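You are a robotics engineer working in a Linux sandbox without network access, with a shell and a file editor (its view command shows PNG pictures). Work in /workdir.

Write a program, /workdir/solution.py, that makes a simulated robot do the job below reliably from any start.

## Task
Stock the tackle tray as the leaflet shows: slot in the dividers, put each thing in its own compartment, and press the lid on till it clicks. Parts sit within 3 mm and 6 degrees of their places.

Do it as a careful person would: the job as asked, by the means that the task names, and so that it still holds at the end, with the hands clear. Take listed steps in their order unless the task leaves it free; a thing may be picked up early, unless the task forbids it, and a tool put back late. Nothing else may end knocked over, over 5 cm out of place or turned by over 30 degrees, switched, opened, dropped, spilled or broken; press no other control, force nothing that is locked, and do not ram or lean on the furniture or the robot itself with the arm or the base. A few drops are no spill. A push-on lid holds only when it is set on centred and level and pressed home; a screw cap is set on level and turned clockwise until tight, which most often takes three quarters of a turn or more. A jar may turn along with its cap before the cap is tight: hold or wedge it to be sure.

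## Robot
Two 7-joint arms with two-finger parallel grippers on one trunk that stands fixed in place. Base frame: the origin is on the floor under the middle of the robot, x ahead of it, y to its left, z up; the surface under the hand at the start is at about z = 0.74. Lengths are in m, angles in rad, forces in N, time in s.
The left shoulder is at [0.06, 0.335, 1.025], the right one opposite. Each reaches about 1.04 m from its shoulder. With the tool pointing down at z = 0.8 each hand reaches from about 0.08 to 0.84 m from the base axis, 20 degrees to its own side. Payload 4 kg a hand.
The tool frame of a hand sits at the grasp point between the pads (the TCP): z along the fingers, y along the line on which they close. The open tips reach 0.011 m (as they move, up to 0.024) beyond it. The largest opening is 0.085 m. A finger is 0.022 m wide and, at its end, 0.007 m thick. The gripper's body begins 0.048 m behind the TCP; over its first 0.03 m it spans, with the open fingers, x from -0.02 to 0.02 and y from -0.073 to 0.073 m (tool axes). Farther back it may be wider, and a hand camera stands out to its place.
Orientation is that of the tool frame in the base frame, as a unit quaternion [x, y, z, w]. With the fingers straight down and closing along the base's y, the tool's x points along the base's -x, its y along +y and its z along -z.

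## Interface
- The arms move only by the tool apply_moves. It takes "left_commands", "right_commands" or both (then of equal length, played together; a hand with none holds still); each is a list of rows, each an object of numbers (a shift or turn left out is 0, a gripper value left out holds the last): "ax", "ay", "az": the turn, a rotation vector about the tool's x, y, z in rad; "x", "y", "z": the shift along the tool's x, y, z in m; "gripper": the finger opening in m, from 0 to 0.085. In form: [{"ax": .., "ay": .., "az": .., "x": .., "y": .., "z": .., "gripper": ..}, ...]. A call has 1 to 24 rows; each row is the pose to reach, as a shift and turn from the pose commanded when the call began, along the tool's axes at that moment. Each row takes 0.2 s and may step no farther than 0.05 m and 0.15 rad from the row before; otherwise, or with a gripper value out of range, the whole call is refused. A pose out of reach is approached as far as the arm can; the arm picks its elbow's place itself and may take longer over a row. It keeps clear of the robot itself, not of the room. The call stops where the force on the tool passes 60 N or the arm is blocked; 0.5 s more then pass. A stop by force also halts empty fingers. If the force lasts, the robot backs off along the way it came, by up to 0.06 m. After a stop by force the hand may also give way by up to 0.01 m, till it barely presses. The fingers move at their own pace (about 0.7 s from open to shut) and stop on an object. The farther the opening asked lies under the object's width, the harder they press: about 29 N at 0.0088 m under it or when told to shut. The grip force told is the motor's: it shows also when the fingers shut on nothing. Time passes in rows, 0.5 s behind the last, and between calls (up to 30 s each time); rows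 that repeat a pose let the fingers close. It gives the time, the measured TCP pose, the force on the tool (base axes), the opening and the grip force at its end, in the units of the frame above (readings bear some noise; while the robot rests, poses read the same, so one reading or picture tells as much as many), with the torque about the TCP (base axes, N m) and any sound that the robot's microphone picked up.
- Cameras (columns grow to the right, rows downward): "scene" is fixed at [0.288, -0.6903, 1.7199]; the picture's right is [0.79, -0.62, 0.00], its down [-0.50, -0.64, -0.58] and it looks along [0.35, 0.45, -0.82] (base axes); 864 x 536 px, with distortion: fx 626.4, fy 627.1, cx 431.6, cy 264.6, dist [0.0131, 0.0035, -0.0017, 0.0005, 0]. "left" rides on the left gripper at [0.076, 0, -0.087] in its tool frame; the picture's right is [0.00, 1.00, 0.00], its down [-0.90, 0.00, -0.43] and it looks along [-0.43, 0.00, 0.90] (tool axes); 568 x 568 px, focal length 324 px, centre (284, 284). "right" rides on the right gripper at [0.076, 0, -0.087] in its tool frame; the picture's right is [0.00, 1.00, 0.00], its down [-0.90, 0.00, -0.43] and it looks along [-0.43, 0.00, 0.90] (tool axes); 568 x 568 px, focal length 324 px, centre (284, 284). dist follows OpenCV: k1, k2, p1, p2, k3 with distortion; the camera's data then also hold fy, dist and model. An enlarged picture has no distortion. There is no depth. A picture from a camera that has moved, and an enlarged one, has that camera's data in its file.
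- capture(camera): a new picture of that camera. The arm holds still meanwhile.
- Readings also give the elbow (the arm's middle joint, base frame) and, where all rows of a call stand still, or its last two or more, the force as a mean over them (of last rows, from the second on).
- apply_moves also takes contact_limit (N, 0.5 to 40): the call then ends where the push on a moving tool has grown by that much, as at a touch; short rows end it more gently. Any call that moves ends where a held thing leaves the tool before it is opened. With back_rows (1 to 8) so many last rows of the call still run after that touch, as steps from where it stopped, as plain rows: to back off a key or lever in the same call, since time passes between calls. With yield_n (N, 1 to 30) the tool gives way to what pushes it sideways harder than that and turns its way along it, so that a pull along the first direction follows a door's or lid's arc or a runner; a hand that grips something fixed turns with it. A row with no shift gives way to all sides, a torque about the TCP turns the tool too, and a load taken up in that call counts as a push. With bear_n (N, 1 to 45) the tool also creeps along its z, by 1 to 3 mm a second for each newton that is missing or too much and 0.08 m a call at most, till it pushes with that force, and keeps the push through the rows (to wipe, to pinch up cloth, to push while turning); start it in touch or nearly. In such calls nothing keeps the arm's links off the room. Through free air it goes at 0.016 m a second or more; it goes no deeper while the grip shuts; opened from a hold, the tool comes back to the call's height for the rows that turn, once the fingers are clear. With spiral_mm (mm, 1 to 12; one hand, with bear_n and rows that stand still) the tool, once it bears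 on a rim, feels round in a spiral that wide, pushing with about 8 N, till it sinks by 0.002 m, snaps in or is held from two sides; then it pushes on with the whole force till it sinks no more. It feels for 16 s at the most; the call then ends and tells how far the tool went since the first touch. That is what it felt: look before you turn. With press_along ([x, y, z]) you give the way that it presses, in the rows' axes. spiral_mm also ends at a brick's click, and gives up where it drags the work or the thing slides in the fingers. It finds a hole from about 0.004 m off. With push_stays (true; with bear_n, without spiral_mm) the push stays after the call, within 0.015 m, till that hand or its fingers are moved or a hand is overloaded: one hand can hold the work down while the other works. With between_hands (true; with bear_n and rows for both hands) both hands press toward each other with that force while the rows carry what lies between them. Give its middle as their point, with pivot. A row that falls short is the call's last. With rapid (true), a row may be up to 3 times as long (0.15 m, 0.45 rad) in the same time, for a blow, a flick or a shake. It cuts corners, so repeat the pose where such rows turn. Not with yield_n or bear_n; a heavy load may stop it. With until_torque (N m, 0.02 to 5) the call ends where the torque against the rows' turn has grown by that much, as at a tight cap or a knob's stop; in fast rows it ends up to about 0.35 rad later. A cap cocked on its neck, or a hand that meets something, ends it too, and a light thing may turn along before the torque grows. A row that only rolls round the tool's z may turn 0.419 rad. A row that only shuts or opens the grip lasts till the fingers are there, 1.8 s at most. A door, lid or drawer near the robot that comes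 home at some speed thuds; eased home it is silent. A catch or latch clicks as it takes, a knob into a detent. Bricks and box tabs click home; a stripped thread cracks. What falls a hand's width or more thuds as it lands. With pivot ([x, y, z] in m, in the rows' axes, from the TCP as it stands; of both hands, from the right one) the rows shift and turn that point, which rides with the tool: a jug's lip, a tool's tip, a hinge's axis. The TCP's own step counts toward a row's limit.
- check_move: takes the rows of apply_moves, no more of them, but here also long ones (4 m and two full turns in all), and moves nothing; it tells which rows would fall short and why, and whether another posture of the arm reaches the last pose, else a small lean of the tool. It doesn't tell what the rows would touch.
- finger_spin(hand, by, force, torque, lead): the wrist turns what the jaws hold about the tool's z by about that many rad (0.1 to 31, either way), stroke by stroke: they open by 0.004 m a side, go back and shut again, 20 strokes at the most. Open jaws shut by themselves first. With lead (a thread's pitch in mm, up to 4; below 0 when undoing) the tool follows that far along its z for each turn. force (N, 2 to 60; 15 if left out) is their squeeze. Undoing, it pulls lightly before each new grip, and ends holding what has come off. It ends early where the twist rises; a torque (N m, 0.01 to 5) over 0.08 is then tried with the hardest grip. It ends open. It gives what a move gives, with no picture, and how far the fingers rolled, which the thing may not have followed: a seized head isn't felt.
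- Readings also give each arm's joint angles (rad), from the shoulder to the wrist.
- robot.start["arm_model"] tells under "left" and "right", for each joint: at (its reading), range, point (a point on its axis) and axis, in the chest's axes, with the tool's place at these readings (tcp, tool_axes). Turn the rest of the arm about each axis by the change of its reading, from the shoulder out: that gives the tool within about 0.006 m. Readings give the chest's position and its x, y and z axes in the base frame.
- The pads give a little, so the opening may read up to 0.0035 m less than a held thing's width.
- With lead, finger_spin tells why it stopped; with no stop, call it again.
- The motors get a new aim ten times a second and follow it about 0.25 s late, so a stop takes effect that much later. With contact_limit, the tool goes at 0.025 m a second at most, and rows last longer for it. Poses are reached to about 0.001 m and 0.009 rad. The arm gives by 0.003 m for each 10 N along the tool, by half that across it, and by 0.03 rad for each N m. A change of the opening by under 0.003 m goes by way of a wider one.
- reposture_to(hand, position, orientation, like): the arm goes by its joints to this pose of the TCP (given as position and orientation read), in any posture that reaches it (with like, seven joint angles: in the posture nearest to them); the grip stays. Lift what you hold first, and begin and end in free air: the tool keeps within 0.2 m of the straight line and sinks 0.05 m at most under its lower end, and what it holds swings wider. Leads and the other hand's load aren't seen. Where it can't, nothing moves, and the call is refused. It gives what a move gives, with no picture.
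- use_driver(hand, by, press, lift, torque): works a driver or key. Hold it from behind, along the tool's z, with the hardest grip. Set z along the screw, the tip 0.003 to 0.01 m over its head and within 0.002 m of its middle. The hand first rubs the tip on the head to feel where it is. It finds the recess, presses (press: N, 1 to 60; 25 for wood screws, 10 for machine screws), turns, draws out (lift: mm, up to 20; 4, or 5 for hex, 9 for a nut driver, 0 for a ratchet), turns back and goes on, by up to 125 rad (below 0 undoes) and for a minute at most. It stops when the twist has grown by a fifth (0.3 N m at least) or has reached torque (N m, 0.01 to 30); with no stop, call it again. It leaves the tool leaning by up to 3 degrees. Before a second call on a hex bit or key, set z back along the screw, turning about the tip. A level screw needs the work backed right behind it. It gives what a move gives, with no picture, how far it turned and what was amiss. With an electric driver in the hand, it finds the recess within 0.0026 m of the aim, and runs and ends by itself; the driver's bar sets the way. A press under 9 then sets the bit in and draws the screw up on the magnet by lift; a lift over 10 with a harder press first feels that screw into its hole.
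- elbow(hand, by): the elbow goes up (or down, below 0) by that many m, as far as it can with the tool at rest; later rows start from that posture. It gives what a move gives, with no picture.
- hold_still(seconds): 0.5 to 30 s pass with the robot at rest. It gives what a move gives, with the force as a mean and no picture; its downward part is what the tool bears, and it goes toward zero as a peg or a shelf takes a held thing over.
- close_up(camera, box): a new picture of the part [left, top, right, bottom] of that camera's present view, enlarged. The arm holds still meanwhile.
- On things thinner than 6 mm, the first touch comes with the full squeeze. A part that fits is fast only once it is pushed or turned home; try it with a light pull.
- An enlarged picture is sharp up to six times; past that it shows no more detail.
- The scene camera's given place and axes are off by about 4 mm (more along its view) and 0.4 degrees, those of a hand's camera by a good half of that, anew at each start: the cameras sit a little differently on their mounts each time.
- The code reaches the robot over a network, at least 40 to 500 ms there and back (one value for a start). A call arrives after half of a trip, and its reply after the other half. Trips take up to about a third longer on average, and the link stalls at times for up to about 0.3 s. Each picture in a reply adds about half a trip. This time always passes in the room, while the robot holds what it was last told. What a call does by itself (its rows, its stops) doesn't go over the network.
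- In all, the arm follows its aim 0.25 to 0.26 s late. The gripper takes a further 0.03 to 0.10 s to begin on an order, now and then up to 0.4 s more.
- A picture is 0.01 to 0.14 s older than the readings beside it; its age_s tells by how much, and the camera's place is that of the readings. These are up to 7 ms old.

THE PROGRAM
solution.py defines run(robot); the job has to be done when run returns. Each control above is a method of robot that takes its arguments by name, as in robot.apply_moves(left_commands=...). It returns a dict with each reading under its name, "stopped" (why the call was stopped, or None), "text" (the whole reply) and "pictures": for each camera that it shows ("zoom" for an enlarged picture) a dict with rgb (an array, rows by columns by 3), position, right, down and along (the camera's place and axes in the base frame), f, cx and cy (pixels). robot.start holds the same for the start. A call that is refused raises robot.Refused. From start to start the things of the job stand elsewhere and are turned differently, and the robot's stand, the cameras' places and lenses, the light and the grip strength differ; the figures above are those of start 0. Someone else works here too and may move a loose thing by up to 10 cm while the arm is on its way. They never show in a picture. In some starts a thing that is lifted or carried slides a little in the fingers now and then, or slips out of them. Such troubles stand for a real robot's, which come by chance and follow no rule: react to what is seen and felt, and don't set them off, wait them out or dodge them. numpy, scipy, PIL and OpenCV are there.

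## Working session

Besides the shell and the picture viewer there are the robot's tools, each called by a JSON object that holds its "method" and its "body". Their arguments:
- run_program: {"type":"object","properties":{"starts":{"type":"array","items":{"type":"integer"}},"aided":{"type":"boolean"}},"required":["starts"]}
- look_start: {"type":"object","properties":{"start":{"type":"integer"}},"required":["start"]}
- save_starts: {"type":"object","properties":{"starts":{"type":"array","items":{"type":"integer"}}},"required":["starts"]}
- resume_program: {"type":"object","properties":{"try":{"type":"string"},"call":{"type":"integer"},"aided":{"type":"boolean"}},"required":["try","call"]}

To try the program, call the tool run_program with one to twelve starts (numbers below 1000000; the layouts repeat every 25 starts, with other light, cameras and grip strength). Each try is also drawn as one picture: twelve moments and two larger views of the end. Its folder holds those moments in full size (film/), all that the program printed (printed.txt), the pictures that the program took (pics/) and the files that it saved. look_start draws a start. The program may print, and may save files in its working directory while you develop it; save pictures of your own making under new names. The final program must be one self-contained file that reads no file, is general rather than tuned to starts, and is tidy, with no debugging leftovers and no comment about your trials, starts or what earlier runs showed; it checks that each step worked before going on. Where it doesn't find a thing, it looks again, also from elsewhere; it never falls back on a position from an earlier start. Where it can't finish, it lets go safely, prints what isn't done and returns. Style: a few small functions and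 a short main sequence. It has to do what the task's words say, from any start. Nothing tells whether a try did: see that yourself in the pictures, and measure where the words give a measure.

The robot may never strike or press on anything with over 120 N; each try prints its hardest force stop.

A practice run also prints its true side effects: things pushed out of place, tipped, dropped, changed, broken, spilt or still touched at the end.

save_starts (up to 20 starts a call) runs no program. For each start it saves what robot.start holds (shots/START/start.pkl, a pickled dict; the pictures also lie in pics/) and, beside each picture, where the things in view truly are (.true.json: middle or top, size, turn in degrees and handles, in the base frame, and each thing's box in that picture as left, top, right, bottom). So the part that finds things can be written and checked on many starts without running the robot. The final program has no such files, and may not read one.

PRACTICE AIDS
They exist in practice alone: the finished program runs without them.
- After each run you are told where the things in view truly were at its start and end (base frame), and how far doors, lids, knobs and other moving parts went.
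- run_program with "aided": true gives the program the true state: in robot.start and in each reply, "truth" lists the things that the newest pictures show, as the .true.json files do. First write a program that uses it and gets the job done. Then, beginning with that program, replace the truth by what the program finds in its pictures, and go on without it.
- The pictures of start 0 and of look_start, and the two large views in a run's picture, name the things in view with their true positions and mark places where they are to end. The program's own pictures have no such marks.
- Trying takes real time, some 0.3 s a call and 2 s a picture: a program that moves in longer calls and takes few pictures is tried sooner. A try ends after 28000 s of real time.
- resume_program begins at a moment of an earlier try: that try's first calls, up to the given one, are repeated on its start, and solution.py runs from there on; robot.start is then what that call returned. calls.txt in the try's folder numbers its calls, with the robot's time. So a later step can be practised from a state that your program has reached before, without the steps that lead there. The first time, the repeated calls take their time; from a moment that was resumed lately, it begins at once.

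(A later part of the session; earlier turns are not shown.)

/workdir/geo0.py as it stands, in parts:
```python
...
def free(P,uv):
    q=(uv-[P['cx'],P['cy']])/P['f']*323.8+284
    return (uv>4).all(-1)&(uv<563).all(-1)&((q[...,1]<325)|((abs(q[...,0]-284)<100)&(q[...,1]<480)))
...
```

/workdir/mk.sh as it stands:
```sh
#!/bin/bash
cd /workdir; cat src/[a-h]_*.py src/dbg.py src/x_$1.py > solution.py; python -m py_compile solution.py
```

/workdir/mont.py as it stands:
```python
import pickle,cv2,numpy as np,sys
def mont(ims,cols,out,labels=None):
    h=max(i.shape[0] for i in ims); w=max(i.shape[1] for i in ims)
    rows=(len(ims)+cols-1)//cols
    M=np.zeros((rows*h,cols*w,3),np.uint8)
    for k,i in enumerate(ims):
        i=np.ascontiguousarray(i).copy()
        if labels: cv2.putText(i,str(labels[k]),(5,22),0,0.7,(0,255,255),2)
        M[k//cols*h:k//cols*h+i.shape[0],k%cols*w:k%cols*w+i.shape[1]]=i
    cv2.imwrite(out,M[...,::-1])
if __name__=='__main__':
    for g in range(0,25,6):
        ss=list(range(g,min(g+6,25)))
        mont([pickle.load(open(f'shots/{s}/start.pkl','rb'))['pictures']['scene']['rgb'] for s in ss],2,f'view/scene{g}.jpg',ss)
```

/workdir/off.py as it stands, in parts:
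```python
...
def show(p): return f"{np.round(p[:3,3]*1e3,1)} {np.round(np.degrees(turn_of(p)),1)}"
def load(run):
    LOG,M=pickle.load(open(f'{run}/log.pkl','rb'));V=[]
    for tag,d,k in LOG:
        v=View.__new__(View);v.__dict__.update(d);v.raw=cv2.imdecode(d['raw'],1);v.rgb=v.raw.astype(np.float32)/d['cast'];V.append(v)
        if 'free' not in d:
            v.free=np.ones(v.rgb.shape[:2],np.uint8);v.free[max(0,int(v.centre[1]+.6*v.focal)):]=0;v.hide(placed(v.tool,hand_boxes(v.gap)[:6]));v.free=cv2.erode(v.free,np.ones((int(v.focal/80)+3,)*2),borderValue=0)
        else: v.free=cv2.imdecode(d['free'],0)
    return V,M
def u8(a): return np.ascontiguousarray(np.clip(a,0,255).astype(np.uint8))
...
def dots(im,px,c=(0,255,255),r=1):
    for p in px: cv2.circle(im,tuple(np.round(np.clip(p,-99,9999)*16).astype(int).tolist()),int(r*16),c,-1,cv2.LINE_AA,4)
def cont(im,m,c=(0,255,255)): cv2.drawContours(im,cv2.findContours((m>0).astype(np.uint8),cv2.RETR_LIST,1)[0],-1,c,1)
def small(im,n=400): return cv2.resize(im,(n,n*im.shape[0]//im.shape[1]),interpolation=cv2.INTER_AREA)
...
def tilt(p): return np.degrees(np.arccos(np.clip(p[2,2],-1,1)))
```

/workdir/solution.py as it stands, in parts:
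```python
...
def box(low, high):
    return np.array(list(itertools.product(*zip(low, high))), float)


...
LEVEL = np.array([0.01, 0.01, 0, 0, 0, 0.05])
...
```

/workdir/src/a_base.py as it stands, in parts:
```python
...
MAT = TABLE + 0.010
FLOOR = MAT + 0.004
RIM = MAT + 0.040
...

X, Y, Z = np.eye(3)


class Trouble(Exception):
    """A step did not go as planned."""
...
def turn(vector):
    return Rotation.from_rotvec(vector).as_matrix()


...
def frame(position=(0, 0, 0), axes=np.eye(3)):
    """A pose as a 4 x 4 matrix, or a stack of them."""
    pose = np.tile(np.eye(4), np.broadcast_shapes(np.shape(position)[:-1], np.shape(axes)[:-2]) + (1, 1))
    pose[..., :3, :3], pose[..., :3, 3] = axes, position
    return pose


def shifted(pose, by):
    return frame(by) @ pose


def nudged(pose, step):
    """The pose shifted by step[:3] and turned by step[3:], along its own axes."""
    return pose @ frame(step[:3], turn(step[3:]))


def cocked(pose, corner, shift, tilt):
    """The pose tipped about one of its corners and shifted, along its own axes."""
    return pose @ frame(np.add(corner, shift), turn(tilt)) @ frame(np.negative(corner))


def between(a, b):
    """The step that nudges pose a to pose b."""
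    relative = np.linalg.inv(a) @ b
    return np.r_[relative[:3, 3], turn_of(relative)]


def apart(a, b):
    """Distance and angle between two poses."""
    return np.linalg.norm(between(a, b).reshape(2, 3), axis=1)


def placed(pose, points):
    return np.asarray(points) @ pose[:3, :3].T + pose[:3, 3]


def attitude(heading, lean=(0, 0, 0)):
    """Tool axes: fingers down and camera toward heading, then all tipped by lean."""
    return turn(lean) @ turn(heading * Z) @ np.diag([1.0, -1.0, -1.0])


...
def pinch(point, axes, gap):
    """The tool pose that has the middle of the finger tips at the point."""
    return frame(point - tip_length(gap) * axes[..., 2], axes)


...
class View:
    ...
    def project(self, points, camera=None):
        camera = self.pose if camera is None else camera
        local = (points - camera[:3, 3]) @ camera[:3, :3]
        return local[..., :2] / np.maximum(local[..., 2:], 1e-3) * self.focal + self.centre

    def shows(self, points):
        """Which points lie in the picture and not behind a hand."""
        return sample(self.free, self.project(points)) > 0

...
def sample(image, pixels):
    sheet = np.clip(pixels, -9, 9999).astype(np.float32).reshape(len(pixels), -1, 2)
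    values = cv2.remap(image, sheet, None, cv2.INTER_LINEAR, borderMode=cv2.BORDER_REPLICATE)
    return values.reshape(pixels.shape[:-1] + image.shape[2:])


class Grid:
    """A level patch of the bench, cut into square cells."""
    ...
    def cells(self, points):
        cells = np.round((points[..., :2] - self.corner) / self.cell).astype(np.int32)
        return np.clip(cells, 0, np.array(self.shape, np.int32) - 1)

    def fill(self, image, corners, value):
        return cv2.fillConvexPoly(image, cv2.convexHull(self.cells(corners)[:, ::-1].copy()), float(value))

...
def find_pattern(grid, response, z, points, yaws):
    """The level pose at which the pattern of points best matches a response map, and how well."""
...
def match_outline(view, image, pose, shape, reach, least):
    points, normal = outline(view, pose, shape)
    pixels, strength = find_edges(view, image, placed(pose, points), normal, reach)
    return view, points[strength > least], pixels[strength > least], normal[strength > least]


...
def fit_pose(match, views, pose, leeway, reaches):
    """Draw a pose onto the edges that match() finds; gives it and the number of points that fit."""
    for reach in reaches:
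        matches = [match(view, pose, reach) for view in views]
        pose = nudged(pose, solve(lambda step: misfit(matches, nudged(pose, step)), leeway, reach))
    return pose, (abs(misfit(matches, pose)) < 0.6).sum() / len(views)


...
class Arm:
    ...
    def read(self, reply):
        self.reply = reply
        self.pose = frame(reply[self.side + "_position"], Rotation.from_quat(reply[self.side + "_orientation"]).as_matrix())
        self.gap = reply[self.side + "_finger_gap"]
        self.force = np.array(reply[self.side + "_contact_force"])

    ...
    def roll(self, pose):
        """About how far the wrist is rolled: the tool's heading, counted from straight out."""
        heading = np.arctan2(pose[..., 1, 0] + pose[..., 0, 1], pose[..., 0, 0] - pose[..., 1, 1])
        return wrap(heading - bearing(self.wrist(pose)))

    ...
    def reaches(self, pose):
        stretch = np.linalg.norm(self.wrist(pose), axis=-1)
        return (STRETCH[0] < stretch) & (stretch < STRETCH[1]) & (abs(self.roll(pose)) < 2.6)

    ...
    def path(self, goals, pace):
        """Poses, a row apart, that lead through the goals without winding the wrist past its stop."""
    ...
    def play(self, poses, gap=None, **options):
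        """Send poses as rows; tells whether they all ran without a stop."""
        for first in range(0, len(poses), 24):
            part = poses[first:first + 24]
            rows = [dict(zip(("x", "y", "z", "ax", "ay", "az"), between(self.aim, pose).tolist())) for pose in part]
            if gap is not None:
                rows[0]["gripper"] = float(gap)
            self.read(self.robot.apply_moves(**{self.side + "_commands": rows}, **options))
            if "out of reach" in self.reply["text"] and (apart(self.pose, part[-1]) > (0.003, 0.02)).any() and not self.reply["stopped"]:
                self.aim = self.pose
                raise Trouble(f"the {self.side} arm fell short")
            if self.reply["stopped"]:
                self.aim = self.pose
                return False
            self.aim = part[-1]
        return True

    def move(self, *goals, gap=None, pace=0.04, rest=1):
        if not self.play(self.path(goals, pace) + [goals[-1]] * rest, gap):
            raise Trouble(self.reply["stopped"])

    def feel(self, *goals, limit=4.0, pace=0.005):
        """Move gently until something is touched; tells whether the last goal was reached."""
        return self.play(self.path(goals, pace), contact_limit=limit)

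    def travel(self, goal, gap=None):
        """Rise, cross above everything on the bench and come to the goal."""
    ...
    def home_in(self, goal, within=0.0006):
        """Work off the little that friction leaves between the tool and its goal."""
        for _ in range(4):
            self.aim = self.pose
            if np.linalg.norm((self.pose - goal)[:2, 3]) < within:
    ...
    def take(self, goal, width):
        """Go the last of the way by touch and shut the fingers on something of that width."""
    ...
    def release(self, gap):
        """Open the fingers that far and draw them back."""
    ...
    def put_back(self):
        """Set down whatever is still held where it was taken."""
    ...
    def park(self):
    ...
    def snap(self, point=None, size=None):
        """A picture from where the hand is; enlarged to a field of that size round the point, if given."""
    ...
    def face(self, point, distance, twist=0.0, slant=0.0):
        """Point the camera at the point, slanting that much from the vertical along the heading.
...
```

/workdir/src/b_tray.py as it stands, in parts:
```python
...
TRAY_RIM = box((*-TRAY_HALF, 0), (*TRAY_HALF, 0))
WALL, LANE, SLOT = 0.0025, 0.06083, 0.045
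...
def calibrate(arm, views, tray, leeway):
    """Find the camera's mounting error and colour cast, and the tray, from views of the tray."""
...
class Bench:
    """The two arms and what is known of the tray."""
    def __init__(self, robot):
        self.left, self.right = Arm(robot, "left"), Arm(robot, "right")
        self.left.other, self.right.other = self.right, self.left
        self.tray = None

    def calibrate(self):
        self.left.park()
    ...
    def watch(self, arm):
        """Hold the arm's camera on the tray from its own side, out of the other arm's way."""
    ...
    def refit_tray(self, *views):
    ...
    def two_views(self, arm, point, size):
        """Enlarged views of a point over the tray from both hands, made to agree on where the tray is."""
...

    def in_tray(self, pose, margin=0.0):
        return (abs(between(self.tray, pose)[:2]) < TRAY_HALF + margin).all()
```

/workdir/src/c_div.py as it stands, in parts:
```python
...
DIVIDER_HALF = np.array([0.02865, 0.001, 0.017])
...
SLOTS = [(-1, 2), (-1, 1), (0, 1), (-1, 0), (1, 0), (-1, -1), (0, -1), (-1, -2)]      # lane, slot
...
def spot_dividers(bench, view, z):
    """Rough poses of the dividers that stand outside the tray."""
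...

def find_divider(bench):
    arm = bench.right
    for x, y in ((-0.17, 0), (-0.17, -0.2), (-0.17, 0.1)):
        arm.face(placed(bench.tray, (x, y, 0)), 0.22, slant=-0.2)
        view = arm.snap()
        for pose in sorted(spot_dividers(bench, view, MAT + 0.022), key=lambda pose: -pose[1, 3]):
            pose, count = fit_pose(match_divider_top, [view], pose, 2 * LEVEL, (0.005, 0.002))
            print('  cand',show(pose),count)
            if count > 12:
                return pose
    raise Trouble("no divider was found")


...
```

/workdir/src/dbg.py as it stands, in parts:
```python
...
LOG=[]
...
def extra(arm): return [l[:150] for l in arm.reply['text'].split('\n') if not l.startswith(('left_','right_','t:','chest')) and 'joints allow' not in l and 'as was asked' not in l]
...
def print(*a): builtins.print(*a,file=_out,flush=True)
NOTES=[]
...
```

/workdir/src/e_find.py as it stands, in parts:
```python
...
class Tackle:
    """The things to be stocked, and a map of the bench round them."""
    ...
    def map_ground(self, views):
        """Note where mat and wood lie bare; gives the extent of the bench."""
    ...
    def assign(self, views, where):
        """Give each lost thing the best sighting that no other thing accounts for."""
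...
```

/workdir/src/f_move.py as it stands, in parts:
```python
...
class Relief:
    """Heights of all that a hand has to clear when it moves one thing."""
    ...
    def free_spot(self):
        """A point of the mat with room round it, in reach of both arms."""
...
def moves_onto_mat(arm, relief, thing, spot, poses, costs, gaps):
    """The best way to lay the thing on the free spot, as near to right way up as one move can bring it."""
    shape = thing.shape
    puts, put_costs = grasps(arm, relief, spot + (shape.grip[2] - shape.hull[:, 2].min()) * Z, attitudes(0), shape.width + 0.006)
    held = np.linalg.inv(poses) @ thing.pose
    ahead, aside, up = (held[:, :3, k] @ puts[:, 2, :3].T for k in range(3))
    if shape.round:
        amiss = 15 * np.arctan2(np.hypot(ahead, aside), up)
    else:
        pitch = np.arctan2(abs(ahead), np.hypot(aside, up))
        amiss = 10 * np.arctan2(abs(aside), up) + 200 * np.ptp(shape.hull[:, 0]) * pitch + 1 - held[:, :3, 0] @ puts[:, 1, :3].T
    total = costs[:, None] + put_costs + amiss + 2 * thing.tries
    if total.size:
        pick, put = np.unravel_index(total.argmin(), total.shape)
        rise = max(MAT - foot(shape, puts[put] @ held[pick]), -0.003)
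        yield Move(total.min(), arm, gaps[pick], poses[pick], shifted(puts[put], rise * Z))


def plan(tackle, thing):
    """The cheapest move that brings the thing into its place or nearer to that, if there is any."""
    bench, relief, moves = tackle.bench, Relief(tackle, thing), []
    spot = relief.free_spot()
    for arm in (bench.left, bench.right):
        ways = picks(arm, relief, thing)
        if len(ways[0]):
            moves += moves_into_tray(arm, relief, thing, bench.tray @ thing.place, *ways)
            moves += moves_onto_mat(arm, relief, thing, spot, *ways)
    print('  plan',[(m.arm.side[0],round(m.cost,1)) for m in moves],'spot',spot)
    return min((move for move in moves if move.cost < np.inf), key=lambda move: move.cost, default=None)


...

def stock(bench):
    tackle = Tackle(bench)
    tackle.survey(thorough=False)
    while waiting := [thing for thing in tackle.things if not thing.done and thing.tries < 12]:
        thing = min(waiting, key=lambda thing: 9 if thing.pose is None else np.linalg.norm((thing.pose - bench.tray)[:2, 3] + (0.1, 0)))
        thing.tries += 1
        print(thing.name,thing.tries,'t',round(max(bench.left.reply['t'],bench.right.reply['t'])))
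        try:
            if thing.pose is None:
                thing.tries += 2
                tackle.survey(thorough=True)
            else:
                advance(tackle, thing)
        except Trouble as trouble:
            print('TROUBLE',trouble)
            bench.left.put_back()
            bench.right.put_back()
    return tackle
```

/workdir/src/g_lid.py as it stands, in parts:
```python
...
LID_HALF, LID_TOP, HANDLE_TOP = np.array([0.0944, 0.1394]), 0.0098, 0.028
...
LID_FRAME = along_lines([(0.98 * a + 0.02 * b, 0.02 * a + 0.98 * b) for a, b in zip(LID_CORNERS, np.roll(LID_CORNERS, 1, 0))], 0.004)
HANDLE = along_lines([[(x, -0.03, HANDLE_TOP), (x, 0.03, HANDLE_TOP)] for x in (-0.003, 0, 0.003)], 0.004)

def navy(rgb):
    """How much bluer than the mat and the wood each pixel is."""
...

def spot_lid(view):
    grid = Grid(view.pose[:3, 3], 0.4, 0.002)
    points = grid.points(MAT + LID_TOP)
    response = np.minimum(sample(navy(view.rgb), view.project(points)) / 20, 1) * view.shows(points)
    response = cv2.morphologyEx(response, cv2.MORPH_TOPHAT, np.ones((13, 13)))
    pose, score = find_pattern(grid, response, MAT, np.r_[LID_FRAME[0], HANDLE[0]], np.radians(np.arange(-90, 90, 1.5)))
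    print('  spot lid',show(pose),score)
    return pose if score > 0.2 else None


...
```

View /workdir/view/a.jpg

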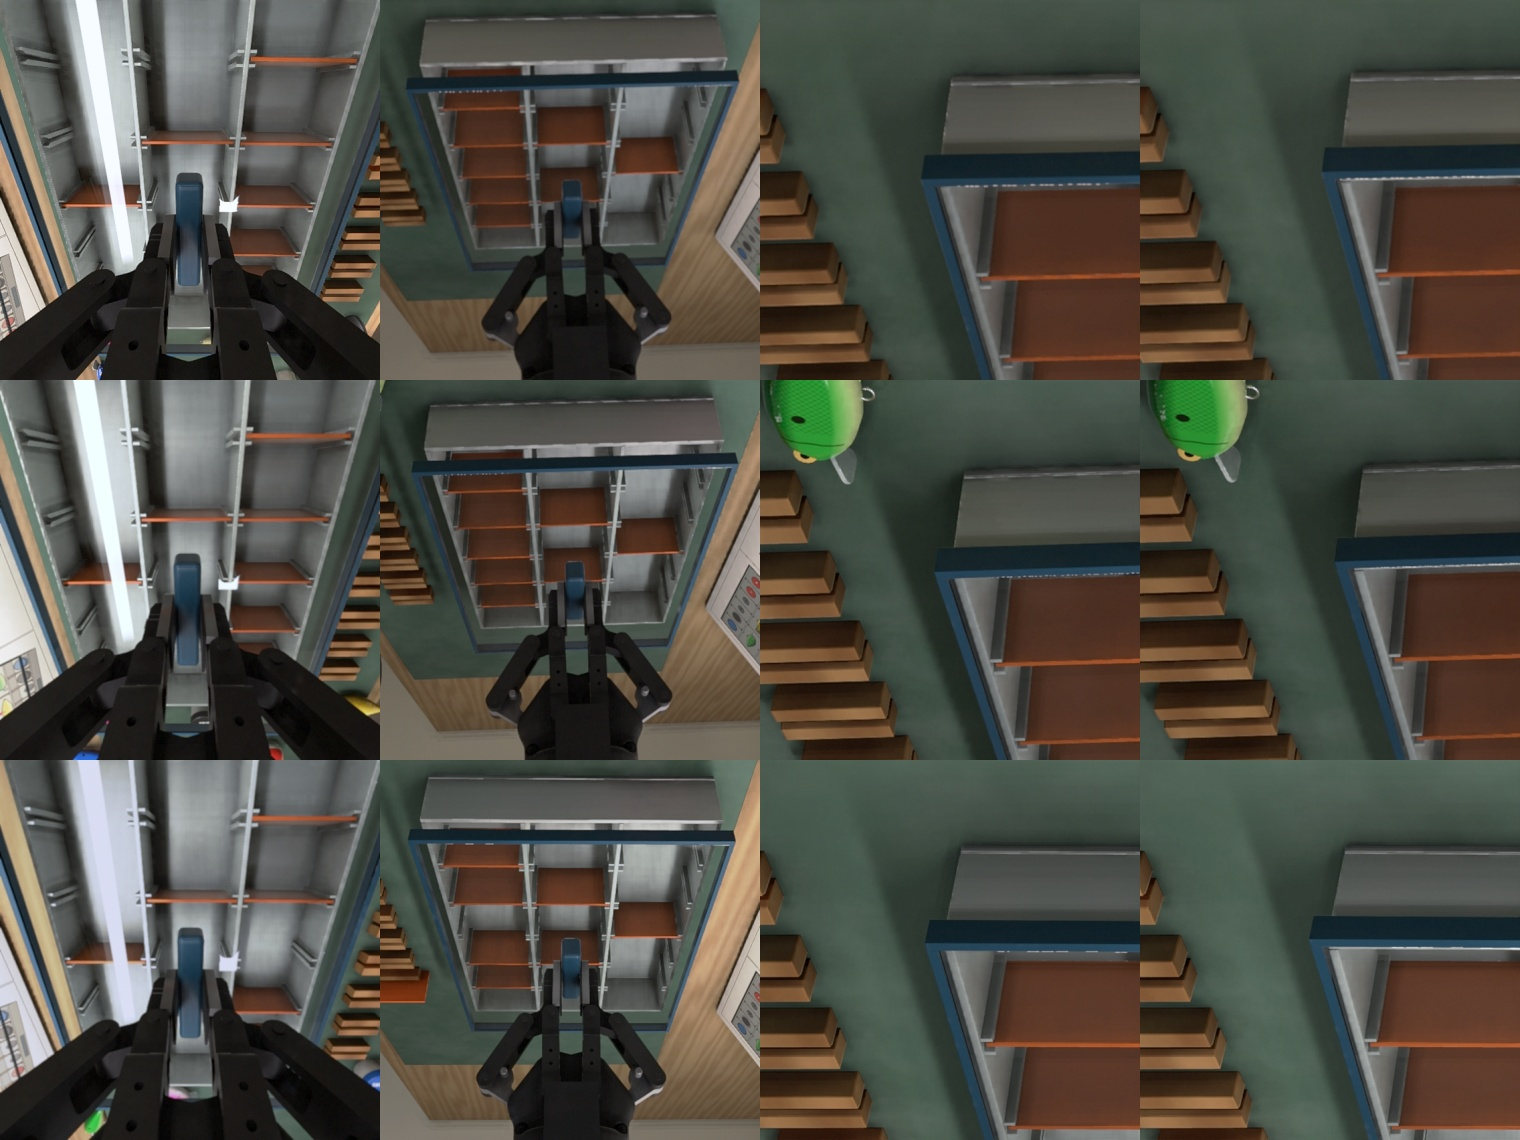

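```bash
cd /workdir && cat > t6.py <<'E'
from off import *
import re
for r in ('012_start26','012_start27','013_start16'):
    V,M=load(f'runs/{r}')
    f=f'runs/{r}/out.txt' if os.path.exists(f'runs/{r}/out.txt') else f'runs/{r}/printed.txt'
    l=[l for l in open(f) if 'in hand' in l and 'track' not in l][-1].split('tray')[1]
    a=np.array(re.findall(r'-?\d+\.?\d*',l),float);tray=frame(a[:3]/1e3,turn(np.radians(a[3:])))
    for ks,z in (((-8,-7,-6),.012),((-3,-2,-1),-.007)):
        tray=fit_pose(match_tray,[V[ks[0]]],tray,LEVEL,(.006,.002,.001))[0]
        views=[V[ks[1]],V[ks[2]]]
        t2=fit_pose(match_tray,views[1:],tray,LEVEL,(.006,.002,.001))[0]
        print(r,z,'watcher tray',between(tray,t2)*1e3)
        views[1].pose=tray@np.linalg.inv(t2)@views[1].pose
        B=box((*-LID_HALF-.0013,0),(*LID_HALF+.0013,LID_TOP))
        for m in (match_lid,lambda v,p,reach:match_outline(v,navy(v.rgb),p,B,reach,1.0)):
            p,c=fit_pose(m,views,tray@frame(z*Z),[.005]*3+[.05]*3,(.01,.005,.002,.001))
            print('   ',between(tray,p)*1e3,c)
E
python t6.py
```

```text
Traceback (most recent call last):
  File "/workdir/t6.py", line 6, in <module>
    l=[l for l in open(f) if 'in hand' in l and 'track' not in l][-1].split('tray')[1]
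      ~~~~~~~~~~~~~~~~~~~~~~~~~~~~~~~~~~~~~~~~~~~~~~~~~~~~~~~~~~~^^^^
IndexError: list index out of range
```

```bash
cd /workdir && sed -i "s/if 'in hand' in l and 'track' not in l\]\[-1\].split('tray')\[1\]/if 'in hand' in l][-2].split('tray')[1]/; s/turn(np.radians(a\[3:\]))/turn(np.radians(a[3:6]))/" t6.py && python t6.py
```

```text
012_start26 0.012 watcher tray [ 0.04  0.09  0.    0.    0.   -1.31]
    [-1.3   0.87 11.91  0.48 -2.57  4.31] 116.0
    [ -1.35 -10.58  12.06   1.24  -1.5    4.62] 47.5
012_start26 -0.007 watcher tray [-0.3  -0.73  0.    0.    0.   -2.75]
    [-0.22  2.25 -6.69 -1.95 -2.78  0.86] 116.5
    [-0.67 -0.77 -7.31 -1.99 -2.84  1.  ] 46.5
012_start27 0.012 watcher tray [-0.83  0.72  0.    0.    0.   -0.46]
    [-0.77  2.24 14.15 -4.98  0.86 -3.07] 116.0
    [-0.86 -8.85 14.51 -3.58  0.02 -2.92] 47.0
012_start27 -0.007 watcher tray [-1.    0.44  0.    0.    0.   -1.05]
    [-0.22  1.73 -7.08  1.33 -0.02 -0.04] 134.0
    [-0.25  0.23 -6.85  3.35 -0.02 -0.27] 58.5
013_start16 0.012 watcher tray [ 0.47  0.4   0.    0.    0.   -0.74]
    [ 0.26  0.32  9.92 -0.78 -3.46  3.87] 110.0
    [  0.26 -10.67  10.31  -3.21  -4.94   5.32] 46.5
013_start16 -0.007 watcher tray [ 0.35  0.43  0.    0.    0.   -1.83]
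    [-0.2   1.31 -7.11 -1.19  0.44  0.27] 153.5
    [-0.35  0.14 -6.82  0.91 -1.06 -0.22] 70.0
```

```bash
cd /workdir && python - <<'E'
s=open('t6.py').read()
s=s[:s.index('        for m in')]+'''        p,c=fit_pose(match_lid,views,tray@frame(z*Z),[.005]*3+[.05]*3,(.01,.005,.002,.001))
        print('   ',between(tray,p)*1e3,c)
        m=lambda v,p,reach:match_outline(v,navy(v.rgb),p,B,reach,1.0)
        p,c=fit_pose(m,views,p,[.005]*3+[.05]*3,(.003,.002,.001))
        print('   ',between(tray,p)*1e3,c)
        if z>0:
          for v in views:
            im=u8(np.dstack([navy(v.rgb)*4]*3)*(.5+.5*v.free[...,None]));_,a,b,_=m(v,p,.003);dots(im,v.project(placed(p,a)),(255,0,0),2);dots(im,b,(0,255,0),1.5);ims.append(small(im,450))
mont(ims,3,'view/a.jpg')
'''
open('t6.py','w').write(s.replace('import re','import re\nims=[]'))
E
python t6.py
```

```text
012_start26 0.012 watcher tray [ 0.04  0.09  0.    0.    0.   -1.31]
    [-1.3   0.87 11.91  0.48 -2.57  4.31] 116.0
    [-1.55 -1.62 12.1   0.35 -5.18  4.25] 49.5
012_start26 -0.007 watcher tray [-0.3  -0.73  0.    0.    0.   -2.75]
    [-0.22  2.25 -6.69 -1.95 -2.78  0.86] 116.5
    [-0.67 -0.77 -7.31 -1.99 -2.84  1.  ] 46.5
012_start27 0.012 watcher tray [-0.83  0.72  0.    0.    0.   -0.46]
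    [-0.77  2.24 14.15 -4.98  0.86 -3.07] 116.0
    [-0.87  0.67 14.47 -2.89 -0.91 -3.19] 51.0
012_start27 -0.007 watcher tray [-1.    0.44  0.    0.    0.   -1.05]
    [-0.22  1.73 -7.08  1.33 -0.02 -0.04] 134.0
    [-0.25  0.23 -6.85  3.35 -0.02 -0.27] 58.5
013_start16 0.012 watcher tray [ 0.47  0.4   0.    0.    0.   -0.74]
    [ 0.26  0.32  9.92 -0.78 -3.46  3.87] 110.0
    [ 0.11 -1.74 10.26 -2.26 -6.33  4.87] 49.5
013_start16 -0.007 watcher tray [ 0.35  0.43  0.    0.    0.   -1.83]
    [-0.2   1.31 -7.11 -1.19  0.44  0.27] 153.5
    [-0.35  0.13 -6.82  0.91 -1.05 -0.22] 70.0
```

View /workdir/view/a.jpg

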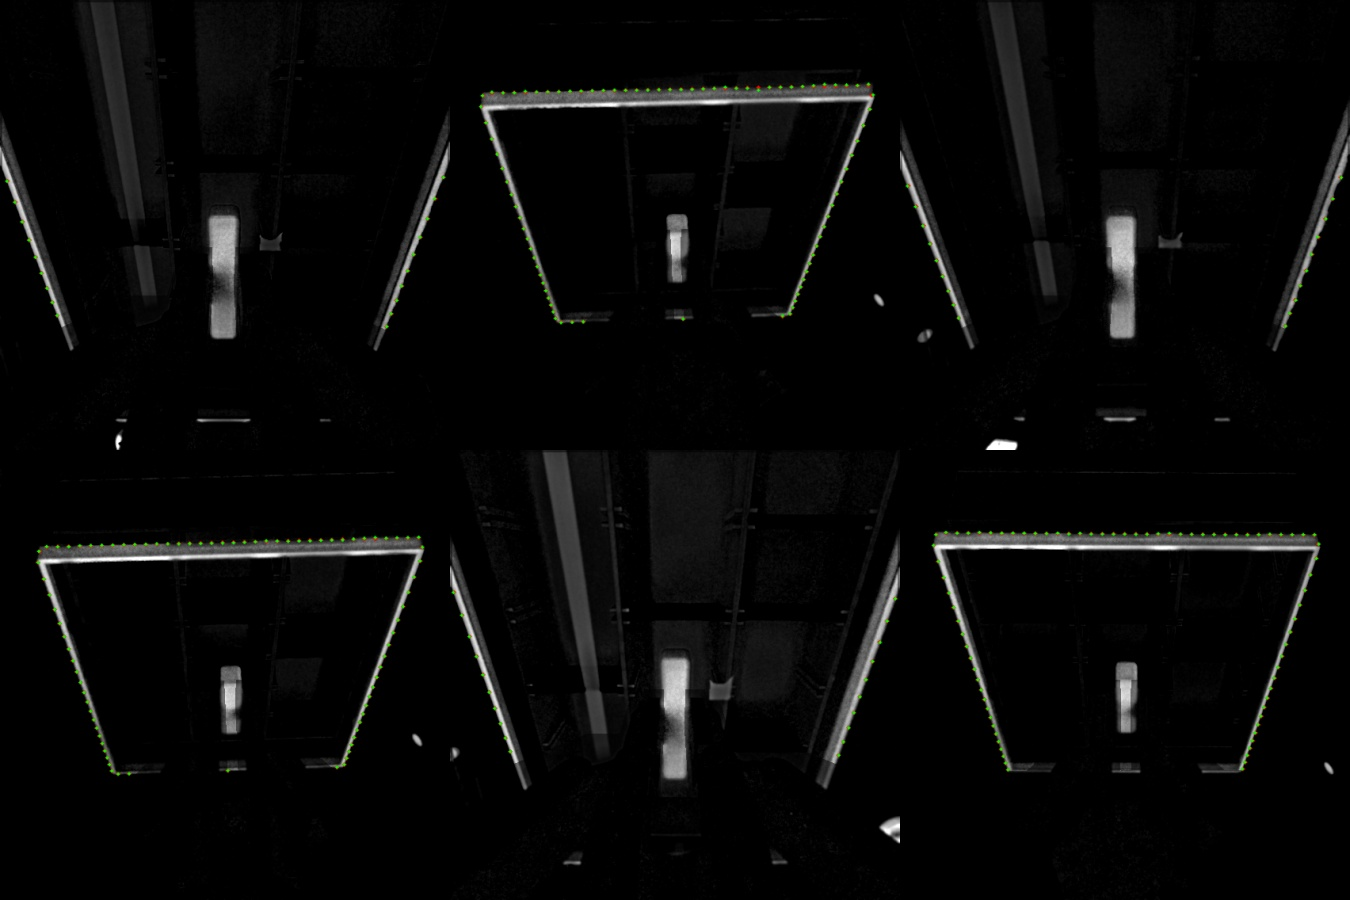

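```bash
cd /workdir && python - <<'E'
p='src/c_div.py';s=open(p).read()
s=s[:s.index('def find_divider')]+'''def fit_divider_top(view, pose):
    pose, count = fit_pose(match_divider_top, [view], pose, LEVEL, (0.005, 0.002))
    return pose if count > 12 else None


def find_divider(bench):
    arm = bench.right
    for x, y in ((-0.17, 0), (-0.17, -0.2), (-0.17, 0.1)):
        arm.face(placed(bench.tray, (x, y, 0)), 0.22, slant=-0.2)
        view = arm.snap()
        for rough in sorted(spot_dividers(bench, view, MAT + 0.022), key=lambda pose: -pose[1, 3]):
            pose = fit_divider_top(view, rough)
            if pose is not None:
                return pose
    raise Trouble("no divider was found")


def take_divider(bench, place):
    """Pinch a divider's top, leaning as reach to its place demands; gives the tool's pose in the divider's frame."""
    arm = bench.right
    holds = pinch(0.003 * Z, attitude(0, np.outer(np.arange(0, 0.6, 0.03), -Y)), 0)
    hold = holds[arm.reaches(shifted(bench.tray @ place @ holds, 0.07 * Z)).argmax()]
    pose = find_divider(bench)
    arm.travel(shifted(pose @ hold, 0.04 * Z), gap=0.016)
    pose = fit_divider_top(arm.snap(pose[:3, 3], 0.09), pose)
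    if pose is None:
        raise Trouble("the divider is not where it was")
    arm.move(shifted(pose @ hold, 0.02 * Z))
    arm.home_in(shifted(pose @ hold, 0.02 * Z))
    arm.take(pose @ hold, 2 * DIVIDER_HALF[1])
    print('  took',show(pose),round(arm.gap*1e3,1),between(pose@hold,arm.pose)*1e3)
    return hold


def insert_divider(bench, place, hold):
    """Dip one corner into its groove, level the divider so that the other follows, and push it to the floor."""
    arm = bench.right

    def at(x, z, tilt=0.0):
        return cocked(bench.tray @ place, -DIVIDER_HALF * [1, 0, 1], (x, 0, z), -tilt * Y) @ hold

    arm.travel(at(0.0012, 0.052, 0.14))
    for _ in range(6):
        arm.move(at(0.0012, 0.052, 0.14), at(0.0012, 0.042, 0.14), pace=0.005)
        views = bench.two_views(arm, arm.pose[:3, 3] - 0.025 * Z, 0.1)
        pose, count = fit_pose(match_divider, views[1:], arm.pose @ np.linalg.inv(hold),
                               [0.005, 0.0001, 0.005, 0.002, 0.1, 0.002], (0.008, 0.004, 0.002, 0.0006, 0.0006))
        print('  in hand',between(arm.pose @ np.linalg.inv(hold),pose)*1e3,count,'tray',show(bench.tray))
        if count < 40:
            raise Trouble("the divider is not in the fingers")
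        hold = np.linalg.inv(pose) @ arm.pose
        arm.home_in(at(0.0012, 0.04, 0.14))
        if (arm.feel(at(0.0012, 0.04, 0.14), at(0.0012, 0.0325, 0.14), limit=3, pace=0.001)
                and arm.feel(at(-0.001, 0.0325, 0.14), at(-0.0012, 0.031), at(-0.0007, 0.025), limit=6, pace=0.001)):
            for limit in (8, 15):
                arm.feel(at(-0.0007, -0.005), limit=limit, pace=0.003)
                print('  seat',(arm.pose-at(0,0))[:3,3]*1e3,extra(arm))
                if (arm.pose - at(0, 0))[2, 3] < 0.0015:
                    return arm.release(0.012)
        print('  BLOCKED',(arm.pose-at(0,0))[:3,3]*1e3,extra(arm))
        arm.move(shifted(arm.aim, (at(0, 0.045) - arm.aim)[2, 3] * Z), pace=0.005, rest=0)
    raise Trouble("the divider does not go into its slot")


def slot_divider(bench, lane, slot):
    place = frame((lane * LANE, slot * SLOT, FLOOR + DIVIDER_HALF[2] - RIM))
    print('divider',lane,slot)
    bench.watch(bench.left)
    insert_divider(bench, place, take_divider(bench, place))
    view = bench.right.snap()
    bench.tray = bench.refit_tray(view)
    pose = fit_divider_top(view, bench.tray @ place)
    print('  check',view.n,None if pose is None else between(bench.tray @ place,pose)*1e3)
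    if pose is None or (apart(pose, bench.tray @ place) > TOLERANCE).any():
        raise Trouble("the divider does not stand in its slot")


'''
open(p,'w').write(s)

p='src/g_lid.py';s=open(p).read()
s=s[:s.index('def spot_lid')].replace('''HANDLE = along''','''LID = box((*-LID_HALF - 0.0013, 0), (*LID_HALF + 0.0013, LID_TOP))
LID_PLACE = frame(-0.007 * Z)
HANDLE = along''')+'''def match_lid_outline(view, pose, reach):
    return match_outline(view, navy(view.rgb), pose, LID, reach, 1.0)


def fit_lid(views, pose):
    leeway = [0.007] * 3 + [0.05] * 3
    pose, count = fit_pose(match_lid, views, pose, leeway, (0.01, 0.005, 0.002))
    print('  lid',[v.n for v in views],show(pose),count)
    if count < 50:
        raise Trouble("the lid is not where it was")
    return fit_pose(match_lid_outline, views, pose, leeway, (0.003, 0.001))[0]


def spot_lid(view, z):
    grid = Grid(view.pose[:3, 3], 0.4, 0.002)
    points = grid.points(z + LID_TOP)
    response = np.minimum(sample(navy(view.rgb), view.project(points)) / 20, 1) * view.shows(points)
    response = cv2.morphologyEx(response, cv2.MORPH_TOPHAT, np.ones((13, 13)))
    return find_pattern(grid, response, z, np.r_[LID_FRAME[0], HANDLE[0]], np.radians(np.arange(-90, 90, 1.5)))


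def find_lid(bench):
    arm = bench.right
    for x, y in ((-0.1, -0.36), (-0.05, -0.1), (-0.1, -0.55), (0.05, -0.4)):
        arm.face(placed(bench.tray, (x, y, 0)), 0.34, slant=-0.2)
        view = arm.snap()
        pose, score = max((spot_lid(view, z) for z in np.linspace(MAT, RIM, 3)), key=lambda found: found[1])
        print('  spot lid',show(pose),score)
        if score > 0.25:
            views = []
            for twist in (1.2, -1.2):
                arm.face(pose[:3, 3], 0.28, twist, -0.35)
                views.append(arm.snap())
            return fit_lid(views, pose)
    raise Trouble("the lid was not found")


def take_lid(bench):
    """Pinch the lid's handle; gives the tool's pose in the lid's frame."""
    arm, hold = bench.right, pinch(0.0135 * Z, attitude(-np.pi / 2), 0.014)
    pose = find_lid(bench)
    grasp = min((nudged(pose @ hold, [0, 0, 0, 0, 0, half]) for half in (0, np.pi)), key=lambda grasp: abs(arm.roll(grasp)))
    arm.travel(shifted(grasp, 0.025 * Z), gap=0.04)
    arm.home_in(shifted(grasp, 0.025 * Z))
    view = arm.snap()
    print('  handle',np.median(sample(navy(view.rgb), view.project(placed(pose, HANDLE[0])))))
    if np.median(sample(navy(view.rgb), view.project(placed(pose, HANDLE[0])))) < 12:
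        raise Trouble("the lid has moved")
    arm.take(grasp, 0.014)
    return hold


def set_lid_on(bench, hold):
    """Lower the lid, centred and level, until its skirt is round the rim."""
    arm = bench.right
    arm.travel(bench.tray @ frame(0.03 * Z) @ hold)
    for aside in 0.0012 * np.array([0 * X, 0 * X, Y, -Y, X, -X]):
        arm.move(bench.tray @ frame(0.012 * Z) @ hold, pace=0.005)
        expected = arm.pose @ np.linalg.inv(hold)
        hold = np.linalg.inv(fit_lid(bench.two_views(arm, expected[:3, 3], 0.3), expected)) @ arm.pose
        print('  in hand',between(expected,arm.pose @ np.linalg.inv(hold))*1e3)
        above = bench.tray @ frame(aside + 0.005 * Z) @ hold
        arm.home_in(above, 0.0004)
        arm.feel(above, shifted(above, -0.02 * Z), limit=5, pace=0.001)
        print('  set',(arm.pose - bench.tray @ hold)[:3, 3]*1e3,extra(arm))
        if (arm.pose - bench.tray @ hold)[2, 3] < -0.0045:
            return
    raise Trouble("the lid does not go over the rim")


def close_lid(bench):
    arm = bench.right
    print('lid')
    bench.watch(arm.other)
    set_lid_on(bench, take_lid(bench))
    for force in (22, 30, 38):
        arm.feel(shifted(arm.aim, -0.02 * Z), limit=force, pace=0.001)
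        print('  press',force,arm.pose[:3,3]*1e3,extra(arm))
        if clicked := any(sound in arm.reply["text"] for sound in ("snap", "click")):
            break
    arm.release(0.04)
    pose = fit_lid(bench.two_views(arm, bench.tray[:3, 3], 0.3), bench.tray @ LID_PLACE)
    print('  end',between(bench.tray @ LID_PLACE,pose)*1e3)
    if not clicked or (apart(pose, bench.tray @ LID_PLACE) > TOLERANCE).any():
        raise Trouble("the lid has not clicked home")


'''
open(p,'w').write(s)

p='src/a_base.py';s=open(p).read()
s=s.replace('''X, Y, Z = np.eye(3)
''','''TOLERANCE = np.array([0.003, np.radians(6)])
X, Y, Z = np.eye(3)
''')
s=s.replace('''            if self.reply["stopped"]:
                self.aim = self.pose
                return False
''','''            if self.reply["stopped"]:
                self.aim = self.pose
                if "left the tool" in self.reply["stopped"]:
                    self.taken_at = None
                    raise Trouble("what was held slipped out")
                return False
''')
open(p,'w').write(s)

p='src/b_tray.py';s=open(p).read()
s=s.replace('''    def in_tray(self''','''    def recover(self):
        """After a mishap: empty the hands and look where the tray is."""
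        self.left.put_back()
        self.right.put_back()
        self.left.park()
        if self.tray is not None:
            self.right.face(self.tray[:3, 3], 0.25, slant=-0.2)
            try:
                self.tray = self.refit_tray(self.right.snap())
            except Trouble:
                self.calibrate()

    def attempt(self, step, *arguments, tries=4):
        """Do a step, recovering and trying again if it fails; tells whether it worked."""
        for _ in range(tries):
            try:
                if self.upset:
                    self.recover()
                self.upset = False
                step(*arguments)
                return True
            except (Trouble, self.left.robot.Refused) as trouble:
                print(f"Trouble: {trouble}.",'at',self.left.pose[:3,3]*1e3,self.right.pose[:3,3]*1e3,'t',max(self.left.reply['t'],self.right.reply['t']))
                self.upset = True
        return False

    def withdraw(self):
        for arm in (self.left, self.right):
            arm.put_back()
            arm.park()

    def in_tray(self''')
s=s.replace('''        self.tray = None

''','''        self.tray, self.upset = None, False

''')
open(p,'w').write(s)

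p='src/f_move.py';s=open(p).read()
s=s[:s.index('def stock(bench)')]+'''def stock(tackle):
    """Work on the things nearest to the tray first, which frees room on the mat."""
    bench = tackle.bench
    bench.attempt(tackle.survey, False)
    while waiting := [thing for thing in tackle.things if not thing.done and thing.tries < 12]:
        thing = min(waiting, key=lambda thing: 9 if thing.pose is None else np.linalg.norm((thing.pose - bench.tray)[:2, 3] + (0.1, 0)))
        thing.tries += 1
        print(thing.name,thing.tries,'t',round(max(bench.left.reply['t'],bench.right.reply['t'])))
        if thing.pose is None:
            thing.tries += 2
            bench.attempt(tackle.survey, True, tries=1)
        else:
            bench.attempt(advance, tackle, thing, tries=1)


'''
open(p,'w').write(s)
E
cat > src/h_main.py <<'E'
# ---------------------------------------------------------------- the job

def do_job(bench):
    """Work through the leaflet's steps; gives what is left undone."""
    if not bench.attempt(bench.calibrate):
        return "the dividers, the tackle and the lid"
    for count, (lane, slot) in enumerate(SLOTS):
        if not bench.attempt(slot_divider, bench, lane, slot):
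            return f"{len(SLOTS) - count} of the dividers, the tackle and the lid"
    tackle = Tackle(bench)
    stock(tackle)
    if missing := [thing.name for thing in tackle.things if not thing.done]:
        return f"the {', the '.join(missing)} and the lid"
    return None if bench.attempt(close_lid, bench) else "the lid"


def run(robot):
    bench = Bench(robot)
    undone = do_job(bench)
    bench.attempt(bench.withdraw)
    print(f"Not done: {undone}." if undone else "The tray is stocked and its lid has clicked on.")
E
cat > src/x_full.py <<'E'
_run=run
def run(robot):
  try: _run(robot)
  except Exception:
    import traceback;print(traceback.format_exc())
  finally: pickle.dump((LOG,NOTES),open('log.pkl','wb'))
E
./mk.sh full && cat > t6.py <<'E'
from off import *
ims=[]
def note(*a):pass
def att(p): return f"{np.round(p[:3,3]*1e3)} {np.round(Rotation.from_matrix(p[:3,:3]@attitude(0)).as_euler('ZXY',degrees=True))}"
class R: pass
for r in (36,19,27):
    V,M=load(f'runs/009_start{r}')
    robot=R();robot.start=pickle.load(open(f'shots/{r%25}/start.pkl','rb'))
    b=Bench(robot);b.tray=M['tray'];T=Tackle(b);views=[V[k] for k in M['survey']]
    t0=time.time();where=T.map_ground(views);T.grid.fill(where, placed(b.tray, 1.15 * TRAY_RIM), 0);T.assign(views,where>0);print(time.time()-t0)
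    for th in T.things:
        t0=time.time();print(th.name,round(tilt(th.pose)));m=plan(T,th)
        if m: print('  move',m.arm.side,round(m.cost,1),m.gap,'pick',att(m.pick),'put',att(m.put),round(time.time()-t0,1))
    rel=Relief(T,T.things[0]);im=cv2.applyColorMap(u8((rel.roomy-.735)*4000),cv2.COLORMAP_TURBO)[...,::-1].copy();cont(im,where);dots(im,T.grid.cells(rel.free_spot())[None,::-1],(255,255,255),8);ims.append(small(im[::-1,::-1],700))
mont(ims,2,'view/a.jpg')
E
python t6.py 2>&1 | cut -c1-170 | head -60
```

```text
  sighted yellow crankbait 0.89 [710.1 171.6 752. ] [ -0.3   0.2 -85. ]
  sighted first bobber 0.88 [440.1 -13.4 755.1] [-60.4 -49.4  89.6]
  sighted swivel pot 0.88 [748.9 251.4 751.4] [  -0.1   -0.4 -133.1]
  sighted split shot pot 0.84 [591.6 107.1 758.3] [  16.9  -23.1 -150.9]
  sighted pink minnow 0.83 [632.8 289.  762.3] [-2.7 -1.5 22.4]
  sighted red crankbait 0.77 [502.6 308.6 750.7] [  69.  -163.4    8.6]
  sighted second bobber 0.77 [445.6 315.7 754.7] [ 84.  112.8  93.2]
  sighted green crankbait 0.76 [517.2  86.2 757.8] [-8.8  4.7  8.7]
  sighted first sinker 0.74 [647.  141.3 760. ] [  2.3   4.6 -92.1]
  sighted blue minnow 0.73 [826.5 117.2 750.2] [ 51.  -15.6 -22.6]
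  sighted second sinker 0.65 [772.3  55.  756.6] [  5.4   5.3 -40. ]
12.476794719696045
blue minnow 53
  plan [('l', np.float64(inf)), ('l', np.float64(inf)), ('l', np.float64(13.0)), ('r', np.float64(inf)), ('r', np.float64(inf)), ('r', np.float64(15.3))] spot [0.56 0.04 
  move left 13.0 0.033 pick [827. 115. 770.] [-26.   9. -17.] put [561.  37. 778.] [ 90.  -9. -11.] 0.7
pink minnow 3
  plan [('l', np.float64(inf)), ('l', np.float64(inf)), ('l', np.float64(2.6)), ('r', np.float64(inf)), ('r', np.float64(inf)), ('r', np.float64(5.9))] spot [0.56 0.04 0.
  move left 2.6 0.033 pick [638. 291. 778.] [22.  0.  0.] put [564.  40. 773.] [90.  3.  0.] 0.7
red crankbait 174
  plan [('l', np.float64(inf)), ('l', np.float64(inf)), ('l', np.float64(24.4)), ('r', np.float64(inf)), ('r', np.float64(inf)), ('r', np.float64(24.7))] spot [0.56 0.04 
  move left 24.4 0.04 pick [492. 296. 767.] [-134.   -6.   46.] put [563.  53. 793.] [-90.   3. -57.] 0.9
yellow crankbait 0
  plan [('l', np.float64(inf)), ('l', np.float64(inf)), ('l', np.float64(2.8))] spot [0.56 0.04 0.75]
  move left 2.8 0.04 pick [711. 166. 774.] [95.  0.  0.] put [564.  40. 781.] [-90.   0.   0.] 0.3
green crankbait 10
  plan [('l', np.float64(inf)), ('l', np.float64(inf)), ('l', np.float64(1.8)), ('r', np.float64(1.8)), ('r', np.float64(2.2)), ('r', np.float64(1.7))] spot [0.52 0.07 0.
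  move right 1.7 0.04 pick [524.  87. 775.] [8. 0. 6.] put [518.  69. 776.] [90.  9.  0.] 0.8
first bobber 69
  plan [('l', np.float64(5.5)), ('l', np.float64(4.6)), ('l', np.float64(3.2)), ('r', np.float64(4.6)), ('r', np.float64(5.1)), ('r', np.float64(3.2))] spot [0.56 0.04 0.
  move left 3.2 0.043000000000000003 pick [428. -14. 766.] [  1.  -0. -46.] put [566.  35. 779.] [-60.   0.  23.] 0.4
second bobber 112
  plan [('l', np.float64(inf)), ('l', np.float64(inf)), ('l', np.float64(8.1)), ('r', np.float64(inf)), ('r', np.float64(inf)), ('r', np.float64(21.9))] spot [0.56 0.04 0
  move left 8.1 0.043000000000000003 pick [454. 324. 766.] [43.  0. 46.] put [553.  47. 774.] [-30.   0. -57.] 0.4
first sinker 5
  plan [('l', np.float64(1.6)), ('l', np.float64(1.1)), ('l', np.float64(1.2)), ('r', np.float64(2.2)), ('r', np.float64(2.7)), ('r', np.float64(2.7))] spot [0.56 0.04 0.
  move left 1.1 0.0345 pick [647. 141. 774.] [92.  0.  0.] put [ 628. -106.  778.] [90. -1.  4.] 0.6
second sinker 7
  plan [('l', np.float64(5.7)), ('l', np.float64(5.5)), ('l', np.float64(4.4)), ('r', np.float64(9.7)), ('r', np.float64(10.2)), ('r', np.float64(7.9))] spot [0.56 0.04 0
  move left 4.4 0.0345 pick [769.  56. 777.] [-36.   3. -11.] put [559.  43. 780.] [-30.   0. -17.] 0.3
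split shot pot 21
  plan [('l', np.float64(4.1)), ('l', np.float64(3.5)), ('l', np.float64(1.3)), ('r', np.float64(0.9)), ('r', np.float64(1.4)), ('r', np.float64(1.3))] spot [0.6  0.07 0.
  move right 0.9 0.0475 pick [585. 113. 783.] [-40.   0. -17.] put [ 629. -198.  791.] [-90.   0.   4.] 0.6
swivel pot 0
  plan [('l', np.float64(6.4)), ('l', np.float64(5.9)), ('l', np.float64(0.7)), ('r', np.float64(10.7)), ('r', np.float64(11.2)), ('r', np.float64(2.8))] spot [0.56 0.04 
  move left 0.7 0.0475 pick [749. 252. 778.] [83.  0.  0.] put [564.  40. 787.] [-30.   0.   0.] 0.5
  sighted first bobber 0.99 [784.1  47.5 758. ] [ 0.2 -1.9  8. ]
  sighted second bobber 0.96 [780.8 210.9 759.3] [-4.9 -1.7 39. ]
  sighted swivel pot 0.84 [443.4 -19.7 755.9] [-28.8  -8.3 164.8]
  sighted red crankbait 0.78 [586.4  74.8 758.3] [ -1.3  -2.4 174.1]
  sighted yellow crankbait 0.76 [555.5 252.6 752.7] [ -1.5   0.4 -77.9]
  sighted blue minnow 0.75 [687.4   8.7 750.5] [-105.3  -25.7   24.7]
  sighted split shot pot 0.73 [462.7  57.  757.9] [   0.6   13.  -150. ]
  sighted second sinker 0.73 [434.  117.2 753.8] [-98.3 -83.5  39.4]
  sighted pink minnow 0.69 [846.9 160.2 748.7] [  0.2   1.3 -59.9]
  sighted first sinker 0.64 [474.5 231.4 750.1] [  0.2  -0.3 107.1]
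  sighted green crankbait 0.61 [672.5 256.6 751.8] [  3.1 -10.6 159. ]
12.424836874008179
blue minnow 107
  plan [('l', np.float64(inf)), ('l', np.float64(inf)), ('l', np.float64(23.3)), ('r', np.float64(inf)), ('r', np.float64(inf)), ('r', np.float64(24.1))] spot [0.53 0.01 
  move left 23.3 0.033 pick [692.  12. 776.] [30. -3.  0.] put [534.  12. 784.] [90. 11. -6.] 0.3
```

```bash
cd /workdir && python - <<'E'
p='src/f_move.py';s=open(p).read()
s=s.replace("amiss = 10 * np.arctan2(abs(aside), up) + 200 *","amiss = 15 * np.arctan2(abs(aside), up) + 300 *").replace("round(m.cost,1))","round(float(m.cost),1))")
open(p,'w').write(s)
E
./mk.sh full
```

```text
(no output)
```

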